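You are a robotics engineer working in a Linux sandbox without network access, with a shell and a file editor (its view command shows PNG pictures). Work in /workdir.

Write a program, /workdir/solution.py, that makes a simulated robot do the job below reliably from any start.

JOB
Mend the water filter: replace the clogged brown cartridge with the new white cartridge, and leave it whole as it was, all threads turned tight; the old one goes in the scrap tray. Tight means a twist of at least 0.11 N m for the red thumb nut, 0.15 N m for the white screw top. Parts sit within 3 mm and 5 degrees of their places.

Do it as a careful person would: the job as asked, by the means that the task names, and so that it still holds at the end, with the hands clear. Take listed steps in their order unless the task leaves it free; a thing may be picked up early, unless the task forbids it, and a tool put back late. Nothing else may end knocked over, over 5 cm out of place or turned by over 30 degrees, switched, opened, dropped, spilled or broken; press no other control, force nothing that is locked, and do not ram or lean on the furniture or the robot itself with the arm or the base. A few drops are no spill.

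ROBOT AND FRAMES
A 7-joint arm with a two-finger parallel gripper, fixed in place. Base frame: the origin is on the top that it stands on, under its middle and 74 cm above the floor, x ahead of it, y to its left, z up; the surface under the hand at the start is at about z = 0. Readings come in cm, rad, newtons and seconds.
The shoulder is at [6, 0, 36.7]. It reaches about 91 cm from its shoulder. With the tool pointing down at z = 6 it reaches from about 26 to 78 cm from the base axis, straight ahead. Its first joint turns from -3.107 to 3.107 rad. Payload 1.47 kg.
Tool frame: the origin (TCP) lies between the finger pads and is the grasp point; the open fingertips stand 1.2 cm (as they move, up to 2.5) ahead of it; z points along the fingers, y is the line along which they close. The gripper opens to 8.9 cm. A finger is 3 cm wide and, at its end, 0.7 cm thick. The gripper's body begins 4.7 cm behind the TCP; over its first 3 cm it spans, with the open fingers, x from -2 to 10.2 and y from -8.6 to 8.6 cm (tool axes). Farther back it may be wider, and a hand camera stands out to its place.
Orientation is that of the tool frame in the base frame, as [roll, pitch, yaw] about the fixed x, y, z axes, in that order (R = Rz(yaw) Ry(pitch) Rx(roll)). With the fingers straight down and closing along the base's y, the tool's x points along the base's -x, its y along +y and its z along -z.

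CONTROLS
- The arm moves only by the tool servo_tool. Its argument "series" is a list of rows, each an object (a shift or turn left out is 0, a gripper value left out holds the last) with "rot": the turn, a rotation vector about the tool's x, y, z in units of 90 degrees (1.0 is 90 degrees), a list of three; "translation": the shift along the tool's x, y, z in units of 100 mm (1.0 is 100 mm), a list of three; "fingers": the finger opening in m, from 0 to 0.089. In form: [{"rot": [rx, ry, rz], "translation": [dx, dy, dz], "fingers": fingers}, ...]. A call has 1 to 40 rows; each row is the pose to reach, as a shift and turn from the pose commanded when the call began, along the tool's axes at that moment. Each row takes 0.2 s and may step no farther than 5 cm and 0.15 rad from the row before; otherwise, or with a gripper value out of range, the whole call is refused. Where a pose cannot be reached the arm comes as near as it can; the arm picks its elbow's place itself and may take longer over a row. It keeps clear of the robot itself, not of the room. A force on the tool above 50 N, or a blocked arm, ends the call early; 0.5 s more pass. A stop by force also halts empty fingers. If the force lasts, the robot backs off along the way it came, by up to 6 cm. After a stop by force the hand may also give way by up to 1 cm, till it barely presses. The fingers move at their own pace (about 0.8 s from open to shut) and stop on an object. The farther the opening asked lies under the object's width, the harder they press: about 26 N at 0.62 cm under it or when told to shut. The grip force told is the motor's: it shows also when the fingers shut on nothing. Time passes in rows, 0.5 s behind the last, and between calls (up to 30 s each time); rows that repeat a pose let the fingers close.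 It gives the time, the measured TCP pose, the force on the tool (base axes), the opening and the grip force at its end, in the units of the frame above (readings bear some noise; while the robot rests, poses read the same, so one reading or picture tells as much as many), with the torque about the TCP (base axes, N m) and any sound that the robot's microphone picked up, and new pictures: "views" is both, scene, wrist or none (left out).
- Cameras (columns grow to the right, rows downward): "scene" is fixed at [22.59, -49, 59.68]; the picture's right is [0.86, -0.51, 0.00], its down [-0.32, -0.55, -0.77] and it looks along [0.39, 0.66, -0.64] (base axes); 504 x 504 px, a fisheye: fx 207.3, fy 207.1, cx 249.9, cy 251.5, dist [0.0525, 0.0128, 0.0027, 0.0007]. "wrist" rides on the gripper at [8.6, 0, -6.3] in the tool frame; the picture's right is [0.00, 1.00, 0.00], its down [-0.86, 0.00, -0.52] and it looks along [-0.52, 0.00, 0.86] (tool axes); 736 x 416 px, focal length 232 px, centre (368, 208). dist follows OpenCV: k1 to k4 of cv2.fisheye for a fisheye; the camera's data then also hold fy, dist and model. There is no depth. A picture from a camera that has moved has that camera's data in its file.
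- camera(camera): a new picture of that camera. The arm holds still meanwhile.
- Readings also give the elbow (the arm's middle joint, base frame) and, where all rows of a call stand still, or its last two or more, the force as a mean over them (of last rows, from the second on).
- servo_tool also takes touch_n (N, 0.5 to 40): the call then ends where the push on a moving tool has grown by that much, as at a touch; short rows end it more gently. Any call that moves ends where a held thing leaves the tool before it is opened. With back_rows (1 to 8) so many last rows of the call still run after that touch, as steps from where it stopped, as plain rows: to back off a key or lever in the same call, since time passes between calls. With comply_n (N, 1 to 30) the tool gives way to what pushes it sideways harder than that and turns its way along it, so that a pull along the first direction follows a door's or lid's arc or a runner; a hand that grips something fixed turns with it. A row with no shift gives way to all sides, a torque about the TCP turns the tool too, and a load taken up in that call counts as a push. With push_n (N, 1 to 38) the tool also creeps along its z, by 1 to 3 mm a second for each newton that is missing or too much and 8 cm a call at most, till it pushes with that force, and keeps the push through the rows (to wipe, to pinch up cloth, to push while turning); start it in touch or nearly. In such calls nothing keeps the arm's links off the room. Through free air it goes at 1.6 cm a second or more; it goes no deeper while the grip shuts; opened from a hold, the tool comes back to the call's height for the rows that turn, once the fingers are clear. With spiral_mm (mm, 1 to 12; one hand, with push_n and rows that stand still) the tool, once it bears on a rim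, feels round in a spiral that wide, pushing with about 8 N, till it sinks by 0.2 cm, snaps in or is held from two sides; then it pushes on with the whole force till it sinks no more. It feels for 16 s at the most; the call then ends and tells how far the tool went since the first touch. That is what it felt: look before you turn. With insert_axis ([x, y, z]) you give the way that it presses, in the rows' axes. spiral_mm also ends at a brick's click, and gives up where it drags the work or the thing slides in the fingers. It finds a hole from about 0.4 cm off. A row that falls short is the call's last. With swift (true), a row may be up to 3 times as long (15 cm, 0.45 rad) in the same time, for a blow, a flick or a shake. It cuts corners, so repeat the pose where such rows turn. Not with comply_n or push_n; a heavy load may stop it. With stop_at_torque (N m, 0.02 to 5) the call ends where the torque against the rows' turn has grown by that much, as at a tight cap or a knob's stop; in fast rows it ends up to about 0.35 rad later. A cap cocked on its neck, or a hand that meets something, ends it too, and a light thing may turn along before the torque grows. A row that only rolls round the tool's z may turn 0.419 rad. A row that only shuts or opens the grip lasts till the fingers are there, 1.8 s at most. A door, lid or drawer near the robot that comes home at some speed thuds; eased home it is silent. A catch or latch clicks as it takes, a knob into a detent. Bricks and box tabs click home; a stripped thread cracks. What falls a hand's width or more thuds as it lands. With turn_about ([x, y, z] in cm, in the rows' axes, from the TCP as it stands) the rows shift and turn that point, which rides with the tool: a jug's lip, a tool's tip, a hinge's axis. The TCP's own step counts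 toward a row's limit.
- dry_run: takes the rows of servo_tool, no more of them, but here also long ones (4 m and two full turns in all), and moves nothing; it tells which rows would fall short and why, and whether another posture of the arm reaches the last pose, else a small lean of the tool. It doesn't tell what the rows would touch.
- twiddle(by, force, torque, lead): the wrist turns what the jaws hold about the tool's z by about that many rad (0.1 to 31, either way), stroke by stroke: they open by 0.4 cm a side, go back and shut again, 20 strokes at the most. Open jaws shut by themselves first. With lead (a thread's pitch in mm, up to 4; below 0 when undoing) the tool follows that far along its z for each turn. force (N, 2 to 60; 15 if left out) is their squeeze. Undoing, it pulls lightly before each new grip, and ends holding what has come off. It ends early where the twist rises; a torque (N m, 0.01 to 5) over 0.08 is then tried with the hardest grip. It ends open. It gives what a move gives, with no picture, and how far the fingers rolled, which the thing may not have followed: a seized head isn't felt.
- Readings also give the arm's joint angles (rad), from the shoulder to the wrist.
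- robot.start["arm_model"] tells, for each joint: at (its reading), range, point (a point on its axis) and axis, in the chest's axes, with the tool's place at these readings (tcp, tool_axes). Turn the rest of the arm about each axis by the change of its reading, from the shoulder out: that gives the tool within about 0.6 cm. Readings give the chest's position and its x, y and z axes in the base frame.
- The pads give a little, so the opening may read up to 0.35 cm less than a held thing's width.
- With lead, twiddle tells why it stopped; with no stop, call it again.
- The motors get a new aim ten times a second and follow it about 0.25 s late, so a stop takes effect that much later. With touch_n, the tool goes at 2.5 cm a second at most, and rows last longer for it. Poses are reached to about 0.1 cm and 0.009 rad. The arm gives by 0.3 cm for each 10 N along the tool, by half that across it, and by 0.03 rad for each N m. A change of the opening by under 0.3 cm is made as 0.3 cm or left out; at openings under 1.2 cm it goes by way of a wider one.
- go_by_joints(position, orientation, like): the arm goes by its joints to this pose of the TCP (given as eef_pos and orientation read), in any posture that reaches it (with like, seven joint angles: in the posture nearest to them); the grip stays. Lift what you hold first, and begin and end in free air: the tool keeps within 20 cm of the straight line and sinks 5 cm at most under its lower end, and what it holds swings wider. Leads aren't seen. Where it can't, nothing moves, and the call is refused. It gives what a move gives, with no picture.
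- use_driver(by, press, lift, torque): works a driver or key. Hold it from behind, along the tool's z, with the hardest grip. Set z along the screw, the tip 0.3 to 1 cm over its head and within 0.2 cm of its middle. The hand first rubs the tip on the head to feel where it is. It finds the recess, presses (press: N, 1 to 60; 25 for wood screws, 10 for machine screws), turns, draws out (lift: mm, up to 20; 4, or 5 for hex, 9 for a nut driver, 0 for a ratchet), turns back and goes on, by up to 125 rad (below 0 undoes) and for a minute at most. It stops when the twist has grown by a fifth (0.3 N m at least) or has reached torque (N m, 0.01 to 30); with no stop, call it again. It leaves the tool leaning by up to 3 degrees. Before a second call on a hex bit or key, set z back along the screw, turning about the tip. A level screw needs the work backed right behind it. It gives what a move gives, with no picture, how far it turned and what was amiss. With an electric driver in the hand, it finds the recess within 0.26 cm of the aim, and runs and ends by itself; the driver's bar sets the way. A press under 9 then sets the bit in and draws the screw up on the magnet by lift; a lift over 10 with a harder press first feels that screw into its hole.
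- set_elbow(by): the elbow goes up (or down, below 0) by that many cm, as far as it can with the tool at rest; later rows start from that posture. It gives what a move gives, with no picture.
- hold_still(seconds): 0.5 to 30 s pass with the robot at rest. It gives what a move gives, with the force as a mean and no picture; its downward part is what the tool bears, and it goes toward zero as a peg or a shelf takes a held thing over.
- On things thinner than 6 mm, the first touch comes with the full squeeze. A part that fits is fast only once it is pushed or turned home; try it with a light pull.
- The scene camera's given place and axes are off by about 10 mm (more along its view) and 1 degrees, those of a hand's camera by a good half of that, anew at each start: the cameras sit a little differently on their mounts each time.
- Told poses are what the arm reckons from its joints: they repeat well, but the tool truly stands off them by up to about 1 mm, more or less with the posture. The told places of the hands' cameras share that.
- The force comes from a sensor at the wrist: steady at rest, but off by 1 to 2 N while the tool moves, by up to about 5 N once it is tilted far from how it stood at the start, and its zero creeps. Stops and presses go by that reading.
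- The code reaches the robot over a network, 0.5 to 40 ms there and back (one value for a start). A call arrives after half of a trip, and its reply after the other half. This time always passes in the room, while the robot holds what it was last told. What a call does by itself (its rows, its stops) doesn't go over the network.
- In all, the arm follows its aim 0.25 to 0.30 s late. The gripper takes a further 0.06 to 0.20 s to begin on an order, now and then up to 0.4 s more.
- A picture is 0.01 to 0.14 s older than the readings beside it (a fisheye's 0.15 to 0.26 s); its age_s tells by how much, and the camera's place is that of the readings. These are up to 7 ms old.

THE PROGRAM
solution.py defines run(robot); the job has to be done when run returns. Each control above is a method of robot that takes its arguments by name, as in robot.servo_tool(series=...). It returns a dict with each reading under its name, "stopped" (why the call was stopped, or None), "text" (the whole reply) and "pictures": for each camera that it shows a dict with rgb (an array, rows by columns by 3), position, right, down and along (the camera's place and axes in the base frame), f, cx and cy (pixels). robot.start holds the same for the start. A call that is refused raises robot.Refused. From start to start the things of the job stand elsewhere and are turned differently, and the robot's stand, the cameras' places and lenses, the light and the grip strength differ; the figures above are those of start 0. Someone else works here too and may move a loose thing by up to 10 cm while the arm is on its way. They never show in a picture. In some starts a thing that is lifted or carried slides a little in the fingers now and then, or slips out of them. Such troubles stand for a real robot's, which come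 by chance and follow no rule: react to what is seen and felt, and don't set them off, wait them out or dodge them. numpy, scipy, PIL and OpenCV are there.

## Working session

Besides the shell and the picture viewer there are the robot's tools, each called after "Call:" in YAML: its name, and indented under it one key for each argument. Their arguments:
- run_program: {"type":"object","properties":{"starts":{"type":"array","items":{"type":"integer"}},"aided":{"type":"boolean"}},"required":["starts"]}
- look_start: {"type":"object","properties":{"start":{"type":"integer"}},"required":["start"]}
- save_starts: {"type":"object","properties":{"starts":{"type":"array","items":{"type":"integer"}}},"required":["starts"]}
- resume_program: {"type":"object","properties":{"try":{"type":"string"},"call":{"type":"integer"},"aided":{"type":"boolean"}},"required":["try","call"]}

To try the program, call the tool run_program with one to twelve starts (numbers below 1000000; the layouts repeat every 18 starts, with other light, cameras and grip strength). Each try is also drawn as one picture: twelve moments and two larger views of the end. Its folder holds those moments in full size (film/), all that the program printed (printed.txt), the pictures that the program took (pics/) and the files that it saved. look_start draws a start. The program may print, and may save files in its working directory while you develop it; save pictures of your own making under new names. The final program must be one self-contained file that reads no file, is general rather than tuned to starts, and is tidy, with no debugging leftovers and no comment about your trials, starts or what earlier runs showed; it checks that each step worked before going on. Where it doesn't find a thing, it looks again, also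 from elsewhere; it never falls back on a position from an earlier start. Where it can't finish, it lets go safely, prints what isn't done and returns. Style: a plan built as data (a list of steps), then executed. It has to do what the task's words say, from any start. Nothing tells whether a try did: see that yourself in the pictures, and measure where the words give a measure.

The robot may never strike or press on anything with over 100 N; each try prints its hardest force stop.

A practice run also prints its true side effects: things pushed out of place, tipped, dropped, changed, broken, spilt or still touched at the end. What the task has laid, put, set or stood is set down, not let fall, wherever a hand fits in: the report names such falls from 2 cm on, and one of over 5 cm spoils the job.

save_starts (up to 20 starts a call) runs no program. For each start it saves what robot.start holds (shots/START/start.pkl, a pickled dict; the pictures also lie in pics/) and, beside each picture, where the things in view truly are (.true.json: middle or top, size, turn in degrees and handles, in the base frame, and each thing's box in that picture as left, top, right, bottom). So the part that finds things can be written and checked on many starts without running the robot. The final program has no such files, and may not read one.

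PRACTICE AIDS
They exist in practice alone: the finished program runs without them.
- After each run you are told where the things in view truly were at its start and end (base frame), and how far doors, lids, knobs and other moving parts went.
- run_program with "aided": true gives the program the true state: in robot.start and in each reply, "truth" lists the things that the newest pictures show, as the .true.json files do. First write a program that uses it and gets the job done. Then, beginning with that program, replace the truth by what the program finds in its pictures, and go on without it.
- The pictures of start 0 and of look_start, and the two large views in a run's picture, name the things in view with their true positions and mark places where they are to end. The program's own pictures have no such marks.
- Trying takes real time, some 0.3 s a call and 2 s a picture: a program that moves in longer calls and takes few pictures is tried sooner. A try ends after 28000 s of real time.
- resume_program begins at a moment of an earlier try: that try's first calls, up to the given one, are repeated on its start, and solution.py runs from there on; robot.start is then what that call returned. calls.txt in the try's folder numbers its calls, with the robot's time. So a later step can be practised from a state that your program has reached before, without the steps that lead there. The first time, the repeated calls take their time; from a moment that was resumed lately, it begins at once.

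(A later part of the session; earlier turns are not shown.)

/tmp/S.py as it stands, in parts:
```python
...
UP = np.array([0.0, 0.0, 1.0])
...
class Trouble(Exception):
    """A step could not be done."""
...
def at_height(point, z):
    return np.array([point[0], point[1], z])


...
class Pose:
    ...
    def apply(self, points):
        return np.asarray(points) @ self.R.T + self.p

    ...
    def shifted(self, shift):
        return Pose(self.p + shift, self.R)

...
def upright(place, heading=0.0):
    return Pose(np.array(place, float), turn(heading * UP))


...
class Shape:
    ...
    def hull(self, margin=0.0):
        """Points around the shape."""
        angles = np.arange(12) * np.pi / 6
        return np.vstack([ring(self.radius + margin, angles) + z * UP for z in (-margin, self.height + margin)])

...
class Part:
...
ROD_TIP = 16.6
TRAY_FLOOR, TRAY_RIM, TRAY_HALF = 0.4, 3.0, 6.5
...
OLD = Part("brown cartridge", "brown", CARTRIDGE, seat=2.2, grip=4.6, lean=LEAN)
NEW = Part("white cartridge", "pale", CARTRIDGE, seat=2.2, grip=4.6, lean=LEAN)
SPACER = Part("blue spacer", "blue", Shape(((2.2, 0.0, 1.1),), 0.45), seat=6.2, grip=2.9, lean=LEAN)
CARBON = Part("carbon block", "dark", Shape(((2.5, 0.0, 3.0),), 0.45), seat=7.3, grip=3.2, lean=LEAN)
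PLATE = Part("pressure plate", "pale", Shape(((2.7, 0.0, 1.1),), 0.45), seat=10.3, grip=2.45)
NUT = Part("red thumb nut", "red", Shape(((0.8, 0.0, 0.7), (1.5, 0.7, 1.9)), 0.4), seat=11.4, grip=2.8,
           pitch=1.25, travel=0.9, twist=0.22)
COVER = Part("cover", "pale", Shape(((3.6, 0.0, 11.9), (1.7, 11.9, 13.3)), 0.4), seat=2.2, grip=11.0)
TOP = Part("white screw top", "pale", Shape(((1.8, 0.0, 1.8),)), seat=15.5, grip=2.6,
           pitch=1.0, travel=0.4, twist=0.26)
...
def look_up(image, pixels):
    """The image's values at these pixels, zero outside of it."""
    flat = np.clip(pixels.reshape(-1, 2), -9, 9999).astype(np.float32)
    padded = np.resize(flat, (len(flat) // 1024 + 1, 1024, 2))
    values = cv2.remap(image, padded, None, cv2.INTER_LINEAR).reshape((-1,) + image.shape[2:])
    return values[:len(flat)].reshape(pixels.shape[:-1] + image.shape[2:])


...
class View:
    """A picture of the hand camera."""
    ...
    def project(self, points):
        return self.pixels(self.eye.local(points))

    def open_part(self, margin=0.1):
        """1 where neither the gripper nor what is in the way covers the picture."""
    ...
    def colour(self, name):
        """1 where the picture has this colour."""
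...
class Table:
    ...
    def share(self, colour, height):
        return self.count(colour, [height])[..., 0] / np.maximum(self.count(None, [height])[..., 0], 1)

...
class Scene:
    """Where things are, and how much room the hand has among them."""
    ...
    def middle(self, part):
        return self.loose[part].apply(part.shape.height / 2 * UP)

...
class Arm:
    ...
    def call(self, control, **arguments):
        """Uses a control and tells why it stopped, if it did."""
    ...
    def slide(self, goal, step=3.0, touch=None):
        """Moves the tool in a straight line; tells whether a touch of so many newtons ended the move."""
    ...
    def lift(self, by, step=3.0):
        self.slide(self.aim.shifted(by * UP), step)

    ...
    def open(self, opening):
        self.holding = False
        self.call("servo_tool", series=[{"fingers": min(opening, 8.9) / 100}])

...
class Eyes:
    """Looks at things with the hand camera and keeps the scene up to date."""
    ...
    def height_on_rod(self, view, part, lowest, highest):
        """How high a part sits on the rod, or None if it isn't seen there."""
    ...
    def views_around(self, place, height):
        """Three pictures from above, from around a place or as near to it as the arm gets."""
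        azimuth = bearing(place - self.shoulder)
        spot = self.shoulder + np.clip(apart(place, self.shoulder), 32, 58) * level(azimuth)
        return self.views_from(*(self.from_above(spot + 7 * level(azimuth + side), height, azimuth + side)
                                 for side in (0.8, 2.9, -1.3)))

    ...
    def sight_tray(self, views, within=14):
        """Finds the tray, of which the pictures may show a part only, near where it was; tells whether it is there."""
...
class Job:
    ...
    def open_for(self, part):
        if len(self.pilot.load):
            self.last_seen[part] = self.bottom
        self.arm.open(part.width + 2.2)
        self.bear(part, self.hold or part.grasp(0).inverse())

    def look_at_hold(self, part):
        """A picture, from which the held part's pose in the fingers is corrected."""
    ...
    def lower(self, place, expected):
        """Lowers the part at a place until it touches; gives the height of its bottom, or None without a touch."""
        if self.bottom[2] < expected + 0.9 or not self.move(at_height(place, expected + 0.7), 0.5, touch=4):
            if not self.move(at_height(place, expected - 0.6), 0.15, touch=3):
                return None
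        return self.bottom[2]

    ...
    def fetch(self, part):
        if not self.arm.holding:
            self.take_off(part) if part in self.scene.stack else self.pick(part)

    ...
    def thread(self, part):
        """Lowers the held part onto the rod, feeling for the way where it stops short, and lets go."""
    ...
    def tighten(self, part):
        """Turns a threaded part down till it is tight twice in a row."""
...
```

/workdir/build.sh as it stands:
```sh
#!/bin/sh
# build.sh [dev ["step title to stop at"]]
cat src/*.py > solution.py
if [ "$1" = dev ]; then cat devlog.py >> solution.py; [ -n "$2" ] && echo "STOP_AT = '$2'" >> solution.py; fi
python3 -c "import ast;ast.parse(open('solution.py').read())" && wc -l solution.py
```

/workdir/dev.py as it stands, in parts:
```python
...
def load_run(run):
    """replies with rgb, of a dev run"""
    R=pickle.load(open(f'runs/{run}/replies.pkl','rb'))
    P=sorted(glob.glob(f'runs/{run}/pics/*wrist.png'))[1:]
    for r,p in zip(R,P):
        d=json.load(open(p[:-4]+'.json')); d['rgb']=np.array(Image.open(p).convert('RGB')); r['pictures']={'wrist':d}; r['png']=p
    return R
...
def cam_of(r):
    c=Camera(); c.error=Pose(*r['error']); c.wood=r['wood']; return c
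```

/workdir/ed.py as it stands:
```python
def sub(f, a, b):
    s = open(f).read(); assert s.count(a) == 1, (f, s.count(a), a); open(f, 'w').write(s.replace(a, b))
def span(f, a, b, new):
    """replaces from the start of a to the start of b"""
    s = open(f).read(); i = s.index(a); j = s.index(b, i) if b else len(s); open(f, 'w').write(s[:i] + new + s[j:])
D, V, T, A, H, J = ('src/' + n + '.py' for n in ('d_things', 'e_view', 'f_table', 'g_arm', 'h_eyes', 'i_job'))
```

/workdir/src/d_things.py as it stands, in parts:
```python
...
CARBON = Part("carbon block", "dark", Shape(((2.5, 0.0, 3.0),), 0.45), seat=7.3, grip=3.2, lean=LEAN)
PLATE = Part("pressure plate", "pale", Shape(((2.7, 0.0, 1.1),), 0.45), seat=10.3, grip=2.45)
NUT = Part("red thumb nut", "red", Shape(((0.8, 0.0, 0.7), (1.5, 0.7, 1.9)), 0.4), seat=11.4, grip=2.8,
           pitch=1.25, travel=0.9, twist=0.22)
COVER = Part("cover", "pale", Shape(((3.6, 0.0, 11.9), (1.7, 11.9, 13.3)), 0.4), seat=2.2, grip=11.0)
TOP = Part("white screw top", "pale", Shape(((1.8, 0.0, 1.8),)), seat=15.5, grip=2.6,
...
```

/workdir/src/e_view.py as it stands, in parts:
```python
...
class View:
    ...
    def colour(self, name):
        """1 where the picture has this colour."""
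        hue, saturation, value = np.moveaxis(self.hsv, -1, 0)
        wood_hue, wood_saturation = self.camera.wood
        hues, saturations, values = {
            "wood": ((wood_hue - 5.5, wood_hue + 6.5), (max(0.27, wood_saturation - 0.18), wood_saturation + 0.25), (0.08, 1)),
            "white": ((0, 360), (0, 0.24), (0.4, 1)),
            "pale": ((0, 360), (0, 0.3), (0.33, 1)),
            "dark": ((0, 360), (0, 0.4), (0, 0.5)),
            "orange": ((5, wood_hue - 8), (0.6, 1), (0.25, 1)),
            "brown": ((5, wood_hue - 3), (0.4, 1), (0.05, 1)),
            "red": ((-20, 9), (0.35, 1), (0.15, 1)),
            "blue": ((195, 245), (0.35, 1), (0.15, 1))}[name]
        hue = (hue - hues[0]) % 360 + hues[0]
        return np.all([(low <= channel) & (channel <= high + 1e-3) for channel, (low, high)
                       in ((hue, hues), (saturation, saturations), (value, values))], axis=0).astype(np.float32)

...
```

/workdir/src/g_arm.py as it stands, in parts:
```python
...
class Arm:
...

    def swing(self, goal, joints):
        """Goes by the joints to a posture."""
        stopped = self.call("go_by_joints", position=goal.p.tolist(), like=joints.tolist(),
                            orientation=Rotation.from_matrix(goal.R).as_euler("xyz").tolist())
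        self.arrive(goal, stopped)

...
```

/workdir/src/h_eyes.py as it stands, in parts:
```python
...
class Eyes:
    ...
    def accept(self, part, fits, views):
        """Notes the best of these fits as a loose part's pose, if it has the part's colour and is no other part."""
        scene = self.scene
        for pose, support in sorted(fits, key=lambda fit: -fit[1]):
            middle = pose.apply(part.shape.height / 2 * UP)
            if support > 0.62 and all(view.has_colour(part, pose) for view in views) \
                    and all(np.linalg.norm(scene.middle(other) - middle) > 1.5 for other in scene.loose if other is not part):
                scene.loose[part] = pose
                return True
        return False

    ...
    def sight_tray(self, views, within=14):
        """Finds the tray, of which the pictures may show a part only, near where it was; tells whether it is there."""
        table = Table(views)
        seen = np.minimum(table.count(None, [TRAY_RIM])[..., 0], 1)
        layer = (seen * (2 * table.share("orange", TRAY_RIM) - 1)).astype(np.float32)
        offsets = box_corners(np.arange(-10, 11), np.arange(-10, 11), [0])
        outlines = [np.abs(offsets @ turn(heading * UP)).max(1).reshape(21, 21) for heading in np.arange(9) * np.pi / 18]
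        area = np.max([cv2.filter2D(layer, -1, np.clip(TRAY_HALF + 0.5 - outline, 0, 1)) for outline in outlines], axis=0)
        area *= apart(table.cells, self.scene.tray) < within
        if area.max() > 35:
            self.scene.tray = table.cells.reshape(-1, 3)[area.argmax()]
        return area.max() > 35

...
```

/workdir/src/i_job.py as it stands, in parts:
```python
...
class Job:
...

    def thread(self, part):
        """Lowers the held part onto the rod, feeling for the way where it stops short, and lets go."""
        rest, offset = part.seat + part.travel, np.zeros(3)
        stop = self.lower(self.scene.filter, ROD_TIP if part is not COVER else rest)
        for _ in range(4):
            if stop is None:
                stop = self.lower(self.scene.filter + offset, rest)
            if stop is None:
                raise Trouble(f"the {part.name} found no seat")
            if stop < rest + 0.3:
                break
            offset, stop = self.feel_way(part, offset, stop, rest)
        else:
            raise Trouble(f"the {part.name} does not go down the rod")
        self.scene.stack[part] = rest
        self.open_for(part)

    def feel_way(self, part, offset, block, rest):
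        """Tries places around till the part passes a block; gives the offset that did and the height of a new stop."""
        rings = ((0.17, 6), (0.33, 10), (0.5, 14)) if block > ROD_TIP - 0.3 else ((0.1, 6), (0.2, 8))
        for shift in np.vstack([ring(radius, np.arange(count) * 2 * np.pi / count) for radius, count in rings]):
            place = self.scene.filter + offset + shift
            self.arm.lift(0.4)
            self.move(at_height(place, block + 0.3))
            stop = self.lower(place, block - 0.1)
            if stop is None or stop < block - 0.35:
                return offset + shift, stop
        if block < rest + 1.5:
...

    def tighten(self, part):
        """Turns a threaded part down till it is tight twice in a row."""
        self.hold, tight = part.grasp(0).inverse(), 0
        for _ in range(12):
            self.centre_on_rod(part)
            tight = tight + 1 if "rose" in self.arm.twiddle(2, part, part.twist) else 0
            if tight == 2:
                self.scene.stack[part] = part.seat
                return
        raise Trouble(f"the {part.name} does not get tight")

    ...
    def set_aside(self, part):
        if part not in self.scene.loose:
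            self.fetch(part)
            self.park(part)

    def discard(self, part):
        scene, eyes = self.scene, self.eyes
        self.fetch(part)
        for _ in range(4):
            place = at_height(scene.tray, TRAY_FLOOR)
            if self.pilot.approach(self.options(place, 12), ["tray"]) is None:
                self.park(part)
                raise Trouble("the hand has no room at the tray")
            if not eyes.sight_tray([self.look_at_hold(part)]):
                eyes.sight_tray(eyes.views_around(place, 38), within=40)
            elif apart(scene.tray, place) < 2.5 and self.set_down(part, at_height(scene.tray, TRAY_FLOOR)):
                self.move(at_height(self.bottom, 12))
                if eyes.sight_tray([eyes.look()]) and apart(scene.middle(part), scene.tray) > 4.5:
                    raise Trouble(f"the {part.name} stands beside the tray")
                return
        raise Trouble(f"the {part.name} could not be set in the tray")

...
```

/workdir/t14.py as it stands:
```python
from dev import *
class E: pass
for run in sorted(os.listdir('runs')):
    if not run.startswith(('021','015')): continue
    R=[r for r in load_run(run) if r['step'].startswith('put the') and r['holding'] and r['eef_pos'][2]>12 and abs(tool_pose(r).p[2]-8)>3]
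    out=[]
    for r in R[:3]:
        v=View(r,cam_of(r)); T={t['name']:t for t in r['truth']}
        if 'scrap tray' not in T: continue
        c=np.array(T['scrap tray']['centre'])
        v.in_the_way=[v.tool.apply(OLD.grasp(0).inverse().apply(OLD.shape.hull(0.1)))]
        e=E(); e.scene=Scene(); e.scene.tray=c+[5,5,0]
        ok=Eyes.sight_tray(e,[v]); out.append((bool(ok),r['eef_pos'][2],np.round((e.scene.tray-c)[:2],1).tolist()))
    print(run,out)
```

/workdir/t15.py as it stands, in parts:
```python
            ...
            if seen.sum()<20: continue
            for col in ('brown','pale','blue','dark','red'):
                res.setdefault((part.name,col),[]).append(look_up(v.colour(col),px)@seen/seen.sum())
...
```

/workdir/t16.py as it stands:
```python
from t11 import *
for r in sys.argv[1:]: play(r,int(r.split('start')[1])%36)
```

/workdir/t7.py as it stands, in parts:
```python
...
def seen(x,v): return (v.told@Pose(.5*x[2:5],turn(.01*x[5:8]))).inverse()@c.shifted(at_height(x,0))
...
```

Call:
resume_program:
  try: "028_start44"
  call: 342
  aided: true

```text
start 44: the program ran to its end; ended at 903 s after 7 calls; force stops 0; side effects: filter plate is still touched; picture: runs/031_start44/film.png
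truly, at the start (base frame, cm): water filter base middle [28.8, 34.6, 8.3], turned 68.0 degrees; new white cartridge middle [31.4, 10.0, 2.8], turned -44.0 degrees; carbon block middle [28.8, 34.6, 8.8], turned 68.0 degrees; pressure plate middle [28.8, 34.6, 10.8], turned 68.0 degrees; filter cover middle [28.8, 34.6, 8.9], turned 68.0 degrees; white screw top middle [28.8, 34.6, 16.4], turned 68.0 degrees; clogged brown cartridge middle [28.8, 34.6, 4.2], turned 68.0 degrees; filter scrap top [27.4, 55.4, 0.4], turned 83.0 degrees; cartridge board middle [29.3, 11.5, 0.4], turned 75.0 degrees; scrap tray middle [27.4, 55.4, 1.5], turned 83.0 degrees
truly, at the end (base frame, cm): water filter base middle [28.8, 34.6, 8.3], turned 68.0 degrees; new white cartridge middle [28.8, 34.7, 4.2], turned 9.0 degrees; blue spacer middle [28.7, 34.6, 6.8], turned 48.0 degrees; carbon block middle [28.7, 34.6, 8.8], turned 68.0 degrees; pressure plate middle [28.8, 34.7, 10.8], turned 8.0 degrees; filter cover middle [52.1, 15.0, 6.7], turned -148.0 degrees; white screw top middle [46.0, 33.0, 0.9], turned 84.0 degrees; clogged brown cartridge middle [28.9, 55.0, 2.4], turned 32.0 degrees; filter scrap top [27.4, 55.4, 0.4], turned 83.0 degrees; scrap tray middle [27.4, 55.4, 1.5], turned 83.0 degrees; cartridge board middle [29.3, 11.5, 0.4], turned 75.0 degrees; water filter leaflet middle [-3.1, 66.5, 13.3], turned 101.0 degrees
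begin 849.9 z 13.21 F [-0.1, -0.1, 0.9] [0.01, -0.02, 0.0] [('whit', 46.0, 33.0, 0.9, 0, 84.0), ('wate', 28.8, 34.6, 8.3, 0, 68.0), ('blue', 28.9, 34.6, 6.7, 0, 51.0), ('pres', 28.9, 34.7, 10.9, 1, 15.0)]
time_s: 867.1 | eef_pos: [28.77, 34.43, 13.19] | mean force: [-0.49, 0.38, 5.73] | the tool went since the first touch: [-0.09, -0.31, 0.0]
after 867.9 z 13.18 F [1.3, 9.6, 3.6] [0.25, -0.05, 0.0] [('whit', 46.0, 33.0, 0.9, 0, 84.0), ('wate', 28.8, 34.5, 8.4, 1, 68.0), ('blue', 28.8, 34.5, 6.8, 1, 52.0), ('pres', 28.8, 34.4, 10.9, 1, 15.0)]
time_s: 884.7 | eef_pos: [28.93, 34.79, 13.03] | mean force: [0.31, -0.02, 6.17] | the tool went since the first touch: [0.15, 0.36, -0.14]
after 885.5 z 13.03 F [-11.1, -1.2, 8.1] [0.09, 0.1, 0.02] [('whit', 46.0, 33.0, 0.9, 0, 84.0), ('wate', 28.8, 34.6, 8.3, 0, 68.0), ('blue', 28.8, 34.7, 6.7, 0, 49.0), ('pres', 28.9, 34.7, 10.8, 0, 11.0)]
time_s: 902.4 | eef_pos: [28.69, 34.79, 13.02] | mean force: [-0.55, 0.01, 5.79] | the tool went since the first touch: [-0.22, 0.0, -0.02]
after 903.2 z 13.01 F [0.5, -0.9, 5.0] [0.04, -0.11, -0.02] [('whit', 46.0, 33.0, 0.9, 0, 84.0), ('wate', 28.8, 34.6, 8.3, 0, 68.0), ('blue', 28.7, 34.6, 6.8, 0, 48.0), ('pres', 28.8, 34.7, 10.8, 0, 8.0)]
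```

```bash
cd /workdir && cp -r src src_028 && cat > /tmp/e.py <<'E'
from ed import *
# colours
sub(V, '''        hues, saturations, values = {
''', '''        tint = 0.2 * (np.abs(hue - 210) < 40)  # the grey and the dark parts are bluish
        hues, saturations, values = {
''')
sub(V, '''            "pale": ((0, 360), (0, 0.3), (0.33, 1)),
            "dark": ((0, 360), (0, 0.4), (0, 0.5)),
            "orange": ((5, wood_hue - 8), (0.6, 1), (0.25, 1)),
''', '''            "pale": ((0, 360), (0, 0.3), (0.4, 1)),
            "grey": ((0, 360), (0, 0.3 + tint), (0.28, 1)),
            "dark": ((0, 360), (0, 0.4 + tint), (0, 0.55)),
            "orange": ((5, wood_hue - 8), (0.6, 1), (0.25, 1)),
            "shiny orange": ((3, wood_hue - 7), (0.3, 1), (0.12, 1)),
''')
sub(D, 'Part("pressure plate", "pale"', 'Part("pressure plate", "grey"')
sub(D, 'Part("cover", "pale"', 'Part("cover", "grey"')
sub(H, 'support > 0.62 and all(view.has_colour', 'support > 0.62 and any(view.has_colour')
sub(H, 'table.share("orange", TRAY_RIM)', 'table.share("shiny orange", TRAY_RIM)')
# feeling round
sub(A, '''    def swing(self, goal, joints):''', '''    def feel_round(self):
        """Presses down along a small spiral; tells whether the tool sank, and else takes it back to the middle."""
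        start = self.pose
        self.call("servo_tool", series=[{}] * 4, push_n=6, spiral_mm=5, insert_axis=(-UP @ start.R).tolist())
        self.aim = self.pose
        if self.aim.p[2] < start.p[2] - 0.2:
            return True
        self.slide(start.shifted(0.3 * UP))
        return False

    def swing(self, goal, joints):''')
span(J, '    def thread(self, part):', '    def tighten(', '''    def thread(self, part):
        """Lowers the held part onto the rod, feeling round for the way where it stops short, and lets go."""
        place, rest = self.scene.filter, part.seat + part.travel
        stop = None if part is COVER else self.lower(place, ROD_TIP)
        for _ in range(5):
            stop = stop or self.lower(place, rest)
            if stop is None:
                raise Trouble(f"the {part.name} found no seat")
            if stop < rest + 0.8 and (stop < ROD_TIP - 1.5 or self.caught()):
                self.scene.stack[part] = rest
                self.open_for(part)
                return
            if not self.arm.feel_round():
                break
            place, stop = self.bottom, None
        raise Trouble(f"the {part.name} does not go down the rod")

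    def caught(self):
        """Tells whether the rod's tip is in the held part's hole: lifted a little, the part still can't go sideways."""
        arm, start = self.arm, self.arm.aim
        arm.lift(0.2)
        touched = arm.slide(arm.aim.shifted(0.6 * start.R[:, 1]), 0.15, touch=3)
        arm.slide(start.shifted(0.2 * UP))
        arm.slide(start)
        return touched

''')
sub(J, '''            if tight == 2:
''', '''            if self.arm.opening < part.width - 0.5:
                raise Trouble(f"the {part.name} is not on its thread")
            if tight == 2:
''')
sub(J, '''        self.fetch(part)
        for _ in range(4):
            place = at_height(scene.tray, TRAY_FLOOR)
''', '''        self.fetch(part)
        just_seen = False
        for _ in range(4):
            place = at_height(scene.tray, TRAY_FLOOR)
''')
sub(J, '''            if not eyes.sight_tray([self.look_at_hold(part)]):
                eyes.sight_tray(eyes.views_around(place, 38), within=40)
''', '''            if not eyes.sight_tray([self.look_at_hold(part)]) and not just_seen:
                just_seen = eyes.sight_tray(eyes.views_around(place, 38), within=40)
''')
E
python3 /tmp/e.py 2>&1 || PYTHONPATH=. python3 /tmp/e.py
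sed -i "s/('021','015')/('021','015','027','028')/" t14.py t15.py; sed -i "s/('brown','pale','blue','dark','red')/('brown','pale','grey','blue','dark','red')/g" t15.py
python3 t14.py; python3 t15.py; grep -h "height_on_rod" runs/02[178]*/log.txt | awk '{print $2,$3,$4,$5}' | grep None | sort | uniq -c
```

```text
015_start1 [(True, 16.64, [-0.1, 0.7])]
015_start13 []
015_start2 [(True, 16.59, [-0.4, 0.1])]
015_start5 [(True, 16.64, [-1.1, 0.1])]
021_start0 [(True, 16.61, [-0.1, 0.1])]
021_start13 [(True, 16.61, [0.1, 0.2]), (True, 34.01, [0.1, 0.2]), (True, 16.59, [0.1, 0.2])]
021_start17 [(True, 16.63, [-0.4, 0.0])]
021_start2 [(True, 16.61, [-0.4, 0.1])]
021_start3 [(True, 16.59, [0.4, 0.3])]
021_start5 [(True, 16.62, [-1.1, 0.1])]
021_start6 [(True, 16.63, [0.1, -0.4])]
021_start9 [(True, 16.62, [-0.4, -0.3]), (True, 16.61, [-0.4, -0.3]), (True, 16.67, [-0.4, -0.3])]
027_start10 [(True, 16.65, [0.4, -0.2]), (True, 37.98, [0.4, -0.2]), (False, 38.04, [5.0, 5.0])]
027_start13 [(True, 16.6, [0.1, 0.2])]
027_start15 [(True, 16.61, [0.0, 0.6])]
027_start16 [(True, 16.64, [0.0, -0.4])]
027_start40 [(True, 16.61, [0.5, 0.4]), (True, 38.05, [0.5, 0.4]), (False, 37.97, [5.0, 5.0])]
027_start43 [(True, 16.59, [-0.1, -0.3])]
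027_start44 [(True, 16.55, [1.6, -0.4])]
027_start47 [(True, 16.58, [-0.2, -0.5])]
027_start6 [(True, 16.57, [-0.9, -0.4])]
027_start9 [(True, 16.6, [-0.4, -0.3])]
028_start13 [(True, 16.58, [0.1, 0.2])]
028_start44 [(True, 16.54, [0.6, 0.6])]
028_start48 [(True, 16.66, [-0.5, 0.5]), (True, 37.99, [-0.5, 0.5]), (False, 38.04, [5.0, 5.0])]
028_start50 [(True, 16.66, [0.4, 0.0])]
028_start53 [(True, 16.6, [-0.4, -0.1])]
028_start55 [(True, 16.59, [-0.1, -0.3])]
028_start57 [(True, 16.62, [-0.7, -0.7])]
028_start67 [(True, 16.58, [0.1, 0.2])]
brown cartridge 104 {'brown': [0.47, 0.67, 0.87, 1.0]}
white cartridge 101 {'pale': [0.3, 0.7, 0.88, 1.0], 'grey': [0.35, 0.75, 0.97, 1.0], 'dark': [0.0, 0.0, 0.15, 0.49], 'red': [0.0, 0.0, 0.0, 0.26]}
blue spacer 43 {'pale': [0.0, 0.0, 0.0, 0.79], 'grey': [0.0, 0.0, 0.0, 0.84], 'blue': [0.0, 1.0, 1.0, 1.0], 'dark': [0.0, 0.0, 0.0, 0.24]}
carbon block 66 {'pale': [0.0, 0.0, 0.0, 0.83], 'grey': [0.0, 0.0, 0.86, 1.0], 'blue': [0.0, 0.0, 0.0, 1.0], 'dark': [0.73, 0.97, 1.0, 1.0]}
pressure plate 108 {'pale': [0.0, 0.0, 1.0, 1.0], 'grey': [0.91, 1.0, 1.0, 1.0], 'dark': [0.0, 0.0, 0.0, 1.0]}
red thumb nut 126 {'brown': [0.0, 0.0, 0.0, 0.63], 'pale': [0.0, 0.0, 0.0, 0.65], 'grey': [0.0, 0.0, 0.0, 0.65], 'red': [0.02, 0.92, 1.0, 1.0]}
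cover 31 {'pale': [0.38, 0.56, 0.67, 0.86], 'grey': [0.54, 0.59, 0.83, 1.0], 'blue': [0.11, 0.14, 0.17, 0.42], 'dark': [0.0, 0.0, 0.05, 0.69]}
white screw top 211 {'pale': [0.59, 0.78, 1.0, 1.0], 'grey': [0.59, 0.82, 1.0, 1.0], 'dark': [0.0, 0.0, 0.0, 0.43], 'red': [0.0, 0.0, 0.0, 0.41]}
      1 blue spacer None seat=6.2
      1 carbon block None seat=7.3
      3 cover None seat=2.2 true=(array([
      1 cover None seat=2.2 true=(array([15.7,
      1 cover None seat=2.2 true=(array([18.3,
      1 pressure plate None seat=10.3
      1 white screw top None
```

```bash
cd /workdir && grep -B4 "height_on_rod.*None" runs/02[178]*/log.txt | grep -E "height_on_rod|pic" | cut -c1-190; grep -h "height_on_rod cover" runs/02[178]*/log.txt | cut -c1-150
```

```text
runs/021_start5/log.txt-   #346 pic60 t=1026.3
runs/021_start5/log.txt: height_on_rod cover None seat=2.2 true=(array([ -1.9, -45.2,   6.7]), 0) [0.43, 0.31, 0.37] cpu0.1
runs/021_start6/log.txt-   #151 pic34 t=535.0
runs/021_start6/log.txt: height_on_rod carbon block None seat=7.3 true=(array([229.6, -67.5, -72.5]), 0) [0.23, 0.3, 0.23] cpu0.1
runs/027_start44/log.txt-   #205 pic42 t=608.2
runs/027_start44/log.txt: height_on_rod blue spacer None seat=6.2 true=(array([43.8,  1. ,  0.6]), 0) [0.46, 0.38, 0.36] cpu0.1
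runs/028_start13/log.txt-   #348 pic57 t=869.5
runs/028_start13/log.txt: height_on_rod pressure plate None seat=10.3 true=(array([ 30. , -47.8,  10.8]), 0) [0.89, 0.89, 0.9] cpu0.1
runs/028_start13/log.txt-   #404 pic68 t=1108.3
runs/028_start13/log.txt: height_on_rod cover None seat=2.2 true=(array([ 30.1, -47.7,   8.9]), 0) [0.98, 0.98, 0.95] cpu0.1
runs/028_start48/log.txt-   #561 pic110 t=1315.3
runs/028_start48/log.txt: height_on_rod cover None seat=2.2 true=(array([15.7, 36.5,  8.9]), 0) [0.95, 0.95, 0.95] cpu0.1
runs/028_start53/log.txt-   #367 pic65 t=1043.5
runs/028_start53/log.txt: height_on_rod cover None seat=2.2 true=(array([ 35.7, -35.1,   8.9]), 0) [0.95, 0.95, 0.96] cpu0.1
runs/028_start55/log.txt-   #340 pic63 t=1049.9
runs/028_start55/log.txt: height_on_rod cover None seat=2.2 true=(array([18.3, 31.3,  8.9]), 0) [0.9, 0.9, 0.9] cpu0.0
runs/028_start57/log.txt-   #541 pic83 t=1839.8
runs/028_start57/log.txt: height_on_rod white screw top None seat=15.5 true=(array([ 42.2, -41.7,   2. ]), 57) [0.47, 0.42, 0.4] cpu0.0
 height_on_rod cover 1.929786221230697 seat=2.2 true=(array([ 25.8, -40.6,   8.9]), 0) [0.97, 0.97, 0.97] cpu0.1
 height_on_rod cover 2.1206787288499473 seat=2.2 true=(array([ 35.8, -35. ,   8.9]), 0) [1.0, 1.0, 1.0] cpu0.1
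 height_on_rod cover 1.9133863527019577 seat=2.2 true=(array([ 33.9, -40.7,   8.9]), 0) [1.0, 1.0, 0.97] cpu0.1
 height_on_rod cover 2.1237343000968263 seat=2.2 true=(array([ 30.9, -39. ,   8.9]), 0) [0.99, 0.97, 0.99] cpu0.1
 height_on_rod cover None seat=2.2 true=(array([ -1.9, -45.2,   6.7]), 0) [0.43, 0.31, 0.37] cpu0.1
 height_on_rod cover 1.9927183672175819 seat=2.2 true=(array([ 30.9, -39.5,   8.9]), 0) [0.95, 0.95, 0.95] cpu0.0
 height_on_rod cover 1.7858508715065027 seat=2.2 true=(array([ 30.3, -45.8,   8.9]), 0) [0.95, 0.95, 0.95] cpu0.1
 height_on_rod cover 1.9919451734655724 seat=2.2 true=(array([ 30.6, -44.4,   8.9]), 0) [0.97, 0.97, 0.97] cpu0.1
 height_on_rod cover 1.9304486298590156 seat=2.2 true=(array([ 35.1, -38.6,   8.9]), 0) [0.97, 1.0, 0.97] cpu0.1
 height_on_rod cover 1.815543593212839 seat=2.2 true=(array([ 30.2, -38.3,   8.9]), 0) [0.92, 0.92, 0.95] cpu0.0
 height_on_rod cover 1.9865953161648435 seat=2.2 true=(array([ 27.5, -44. ,   8.9]), 0) [1.0, 1.0, 1.0] cpu0.0
 height_on_rod cover 2.0502755054238326 seat=2.2 true=(array([21. , 40.7,  8.9]), 0) [0.93, 0.95, 0.93] cpu0.0
 height_on_rod cover 1.7725734180489643 seat=2.2 true=(array([32.6, 31.3,  8.9]), 0) [0.93, 0.93, 0.93] cpu0.0
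 height_on_rod cover 1.854298852416917 seat=2.2 true=(array([17.1, 35. ,  8.9]), 0) [0.95, 0.95, 0.95] cpu0.0
 height_on_rod cover None seat=2.2 true=(array([ 30.1, -47.7,   8.9]), 0) [0.98, 0.98, 0.95] cpu0.1
 height_on_rod cover 2.0088292159770216 seat=2.2 true=(array([28.9, 34.7,  8.9]), 0) [0.9, 0.92, 0.92] cpu0.0
 height_on_rod cover None seat=2.2 true=(array([15.7, 36.5,  8.9]), 0) [0.95, 0.95, 0.95] cpu0.1
 height_on_rod cover None seat=2.2 true=(array([ 35.7, -35.1,   8.9]), 0) [0.95, 0.95, 0.96] cpu0.1
 height_on_rod cover None seat=2.2 true=(array([18.3, 31.3,  8.9]), 0) [0.9, 0.9, 0.9] cpu0.0
 height_on_rod cover 1.9951683737318442 seat=2.2 true=(array([ 31. , -38.9,   8.9]), 0) [0.97, 0.97, 0.97] cpu0.1
```

```bash
cd /workdir && cat > t19.py <<'E'
from dev import *
import re
P={p.name:p for p in (OLD,NEW,SPACER,CARBON,PLATE,NUT,COVER,TOP)}
class E: pass
res={}
for run in sorted(os.listdir('runs')):
    if not run.startswith(('021','027','028')): continue
    R=load_run(run); pic=None; base=None
    for l in open(f'runs/{run}/log.txt'):
        m=re.match(r'   #\d+ pic(\d+)',l)
        if m: pic=int(m[1])
        m=re.match(r' find_base \[\s*(\S+)\s+(\S+)',l)
        if m: base=np.array([float(m[1]),float(m[2]),0])
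        m=re.match(r' height_on_rod (.*?) (None|[\d.]+) seat',l)
        if m:
            part=P[m[1]]; r=R[pic-1]; v=View(r,cam_of(r)); e=E(); e.scene=Scene(); e.scene.filter=base
            h=Eyes.height_on_rod(e,v,part,part.seat-0.4,part.seat+2.5)
            if h is None: print(run,pic,part.name,m[2])
            else:
                pose=upright(at_height(base,h)); mid=part.shape.height/2*UP
                px=v.project(pose.apply(mid+0.6*(part.shape.hull()-mid))); seen=look_up(v.open_part(),px)
                res.setdefault(part.name,[]).append((h-part.seat,look_up(v.colour(part.colour),px)@seen/seen.sum()))
for k,L in res.items(): print(k,len(L),np.percentile(np.array(L),[0,50,100],axis=0).T)
E
python3 t19.py
```

```text
021_start5 60 cover None
021_start6 34 carbon block None
027_start44 42 blue spacer None
028_start57 83 white screw top None
white cartridge 22 [[0.051 0.164 0.267]
 [0.854 1.    1.   ]]
blue spacer 22 [[-0.207 -0.093 -0.023]
 [ 1.     1.     1.   ]]
carbon block 22 [[-0.126 -0.063  0.02 ]
 [ 0.958  1.     1.   ]]
pressure plate 19 [[-0.087 -0.007  0.034]
 [ 0.773  1.     1.   ]]
red thumb nut 19 [[-0.404 -0.24  -0.091]
 [ 0.958  1.     1.   ]]
cover 19 [[-0.422 -0.26  -0.088]
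 [ 0.674  0.724  0.75 ]]
white screw top 18 [[-0.104 -0.029  0.037]
 [ 0.917  1.     1.   ]]
```

```bash
cd /workdir && ./build.sh dev && python3 t16.py 028_start57 2>&1 | tail -5
```

```text
1587 solution.py
21 [ 30.9 -38.9] {'top': (16, -49), 'cover': (2, -61), 'nut': (38, -55), 'plate': (14, -35), 'block': (40, 4), 'spacer': (55, 7)} ['!! screw the top tight: the white screw top does not go down the rod'] 17
```

```bash
cd /workdir && cat t16.py
```

```text
from t11 import *
for r in sys.argv[1:]: play(r,int(r.split('start')[1])%36)
```

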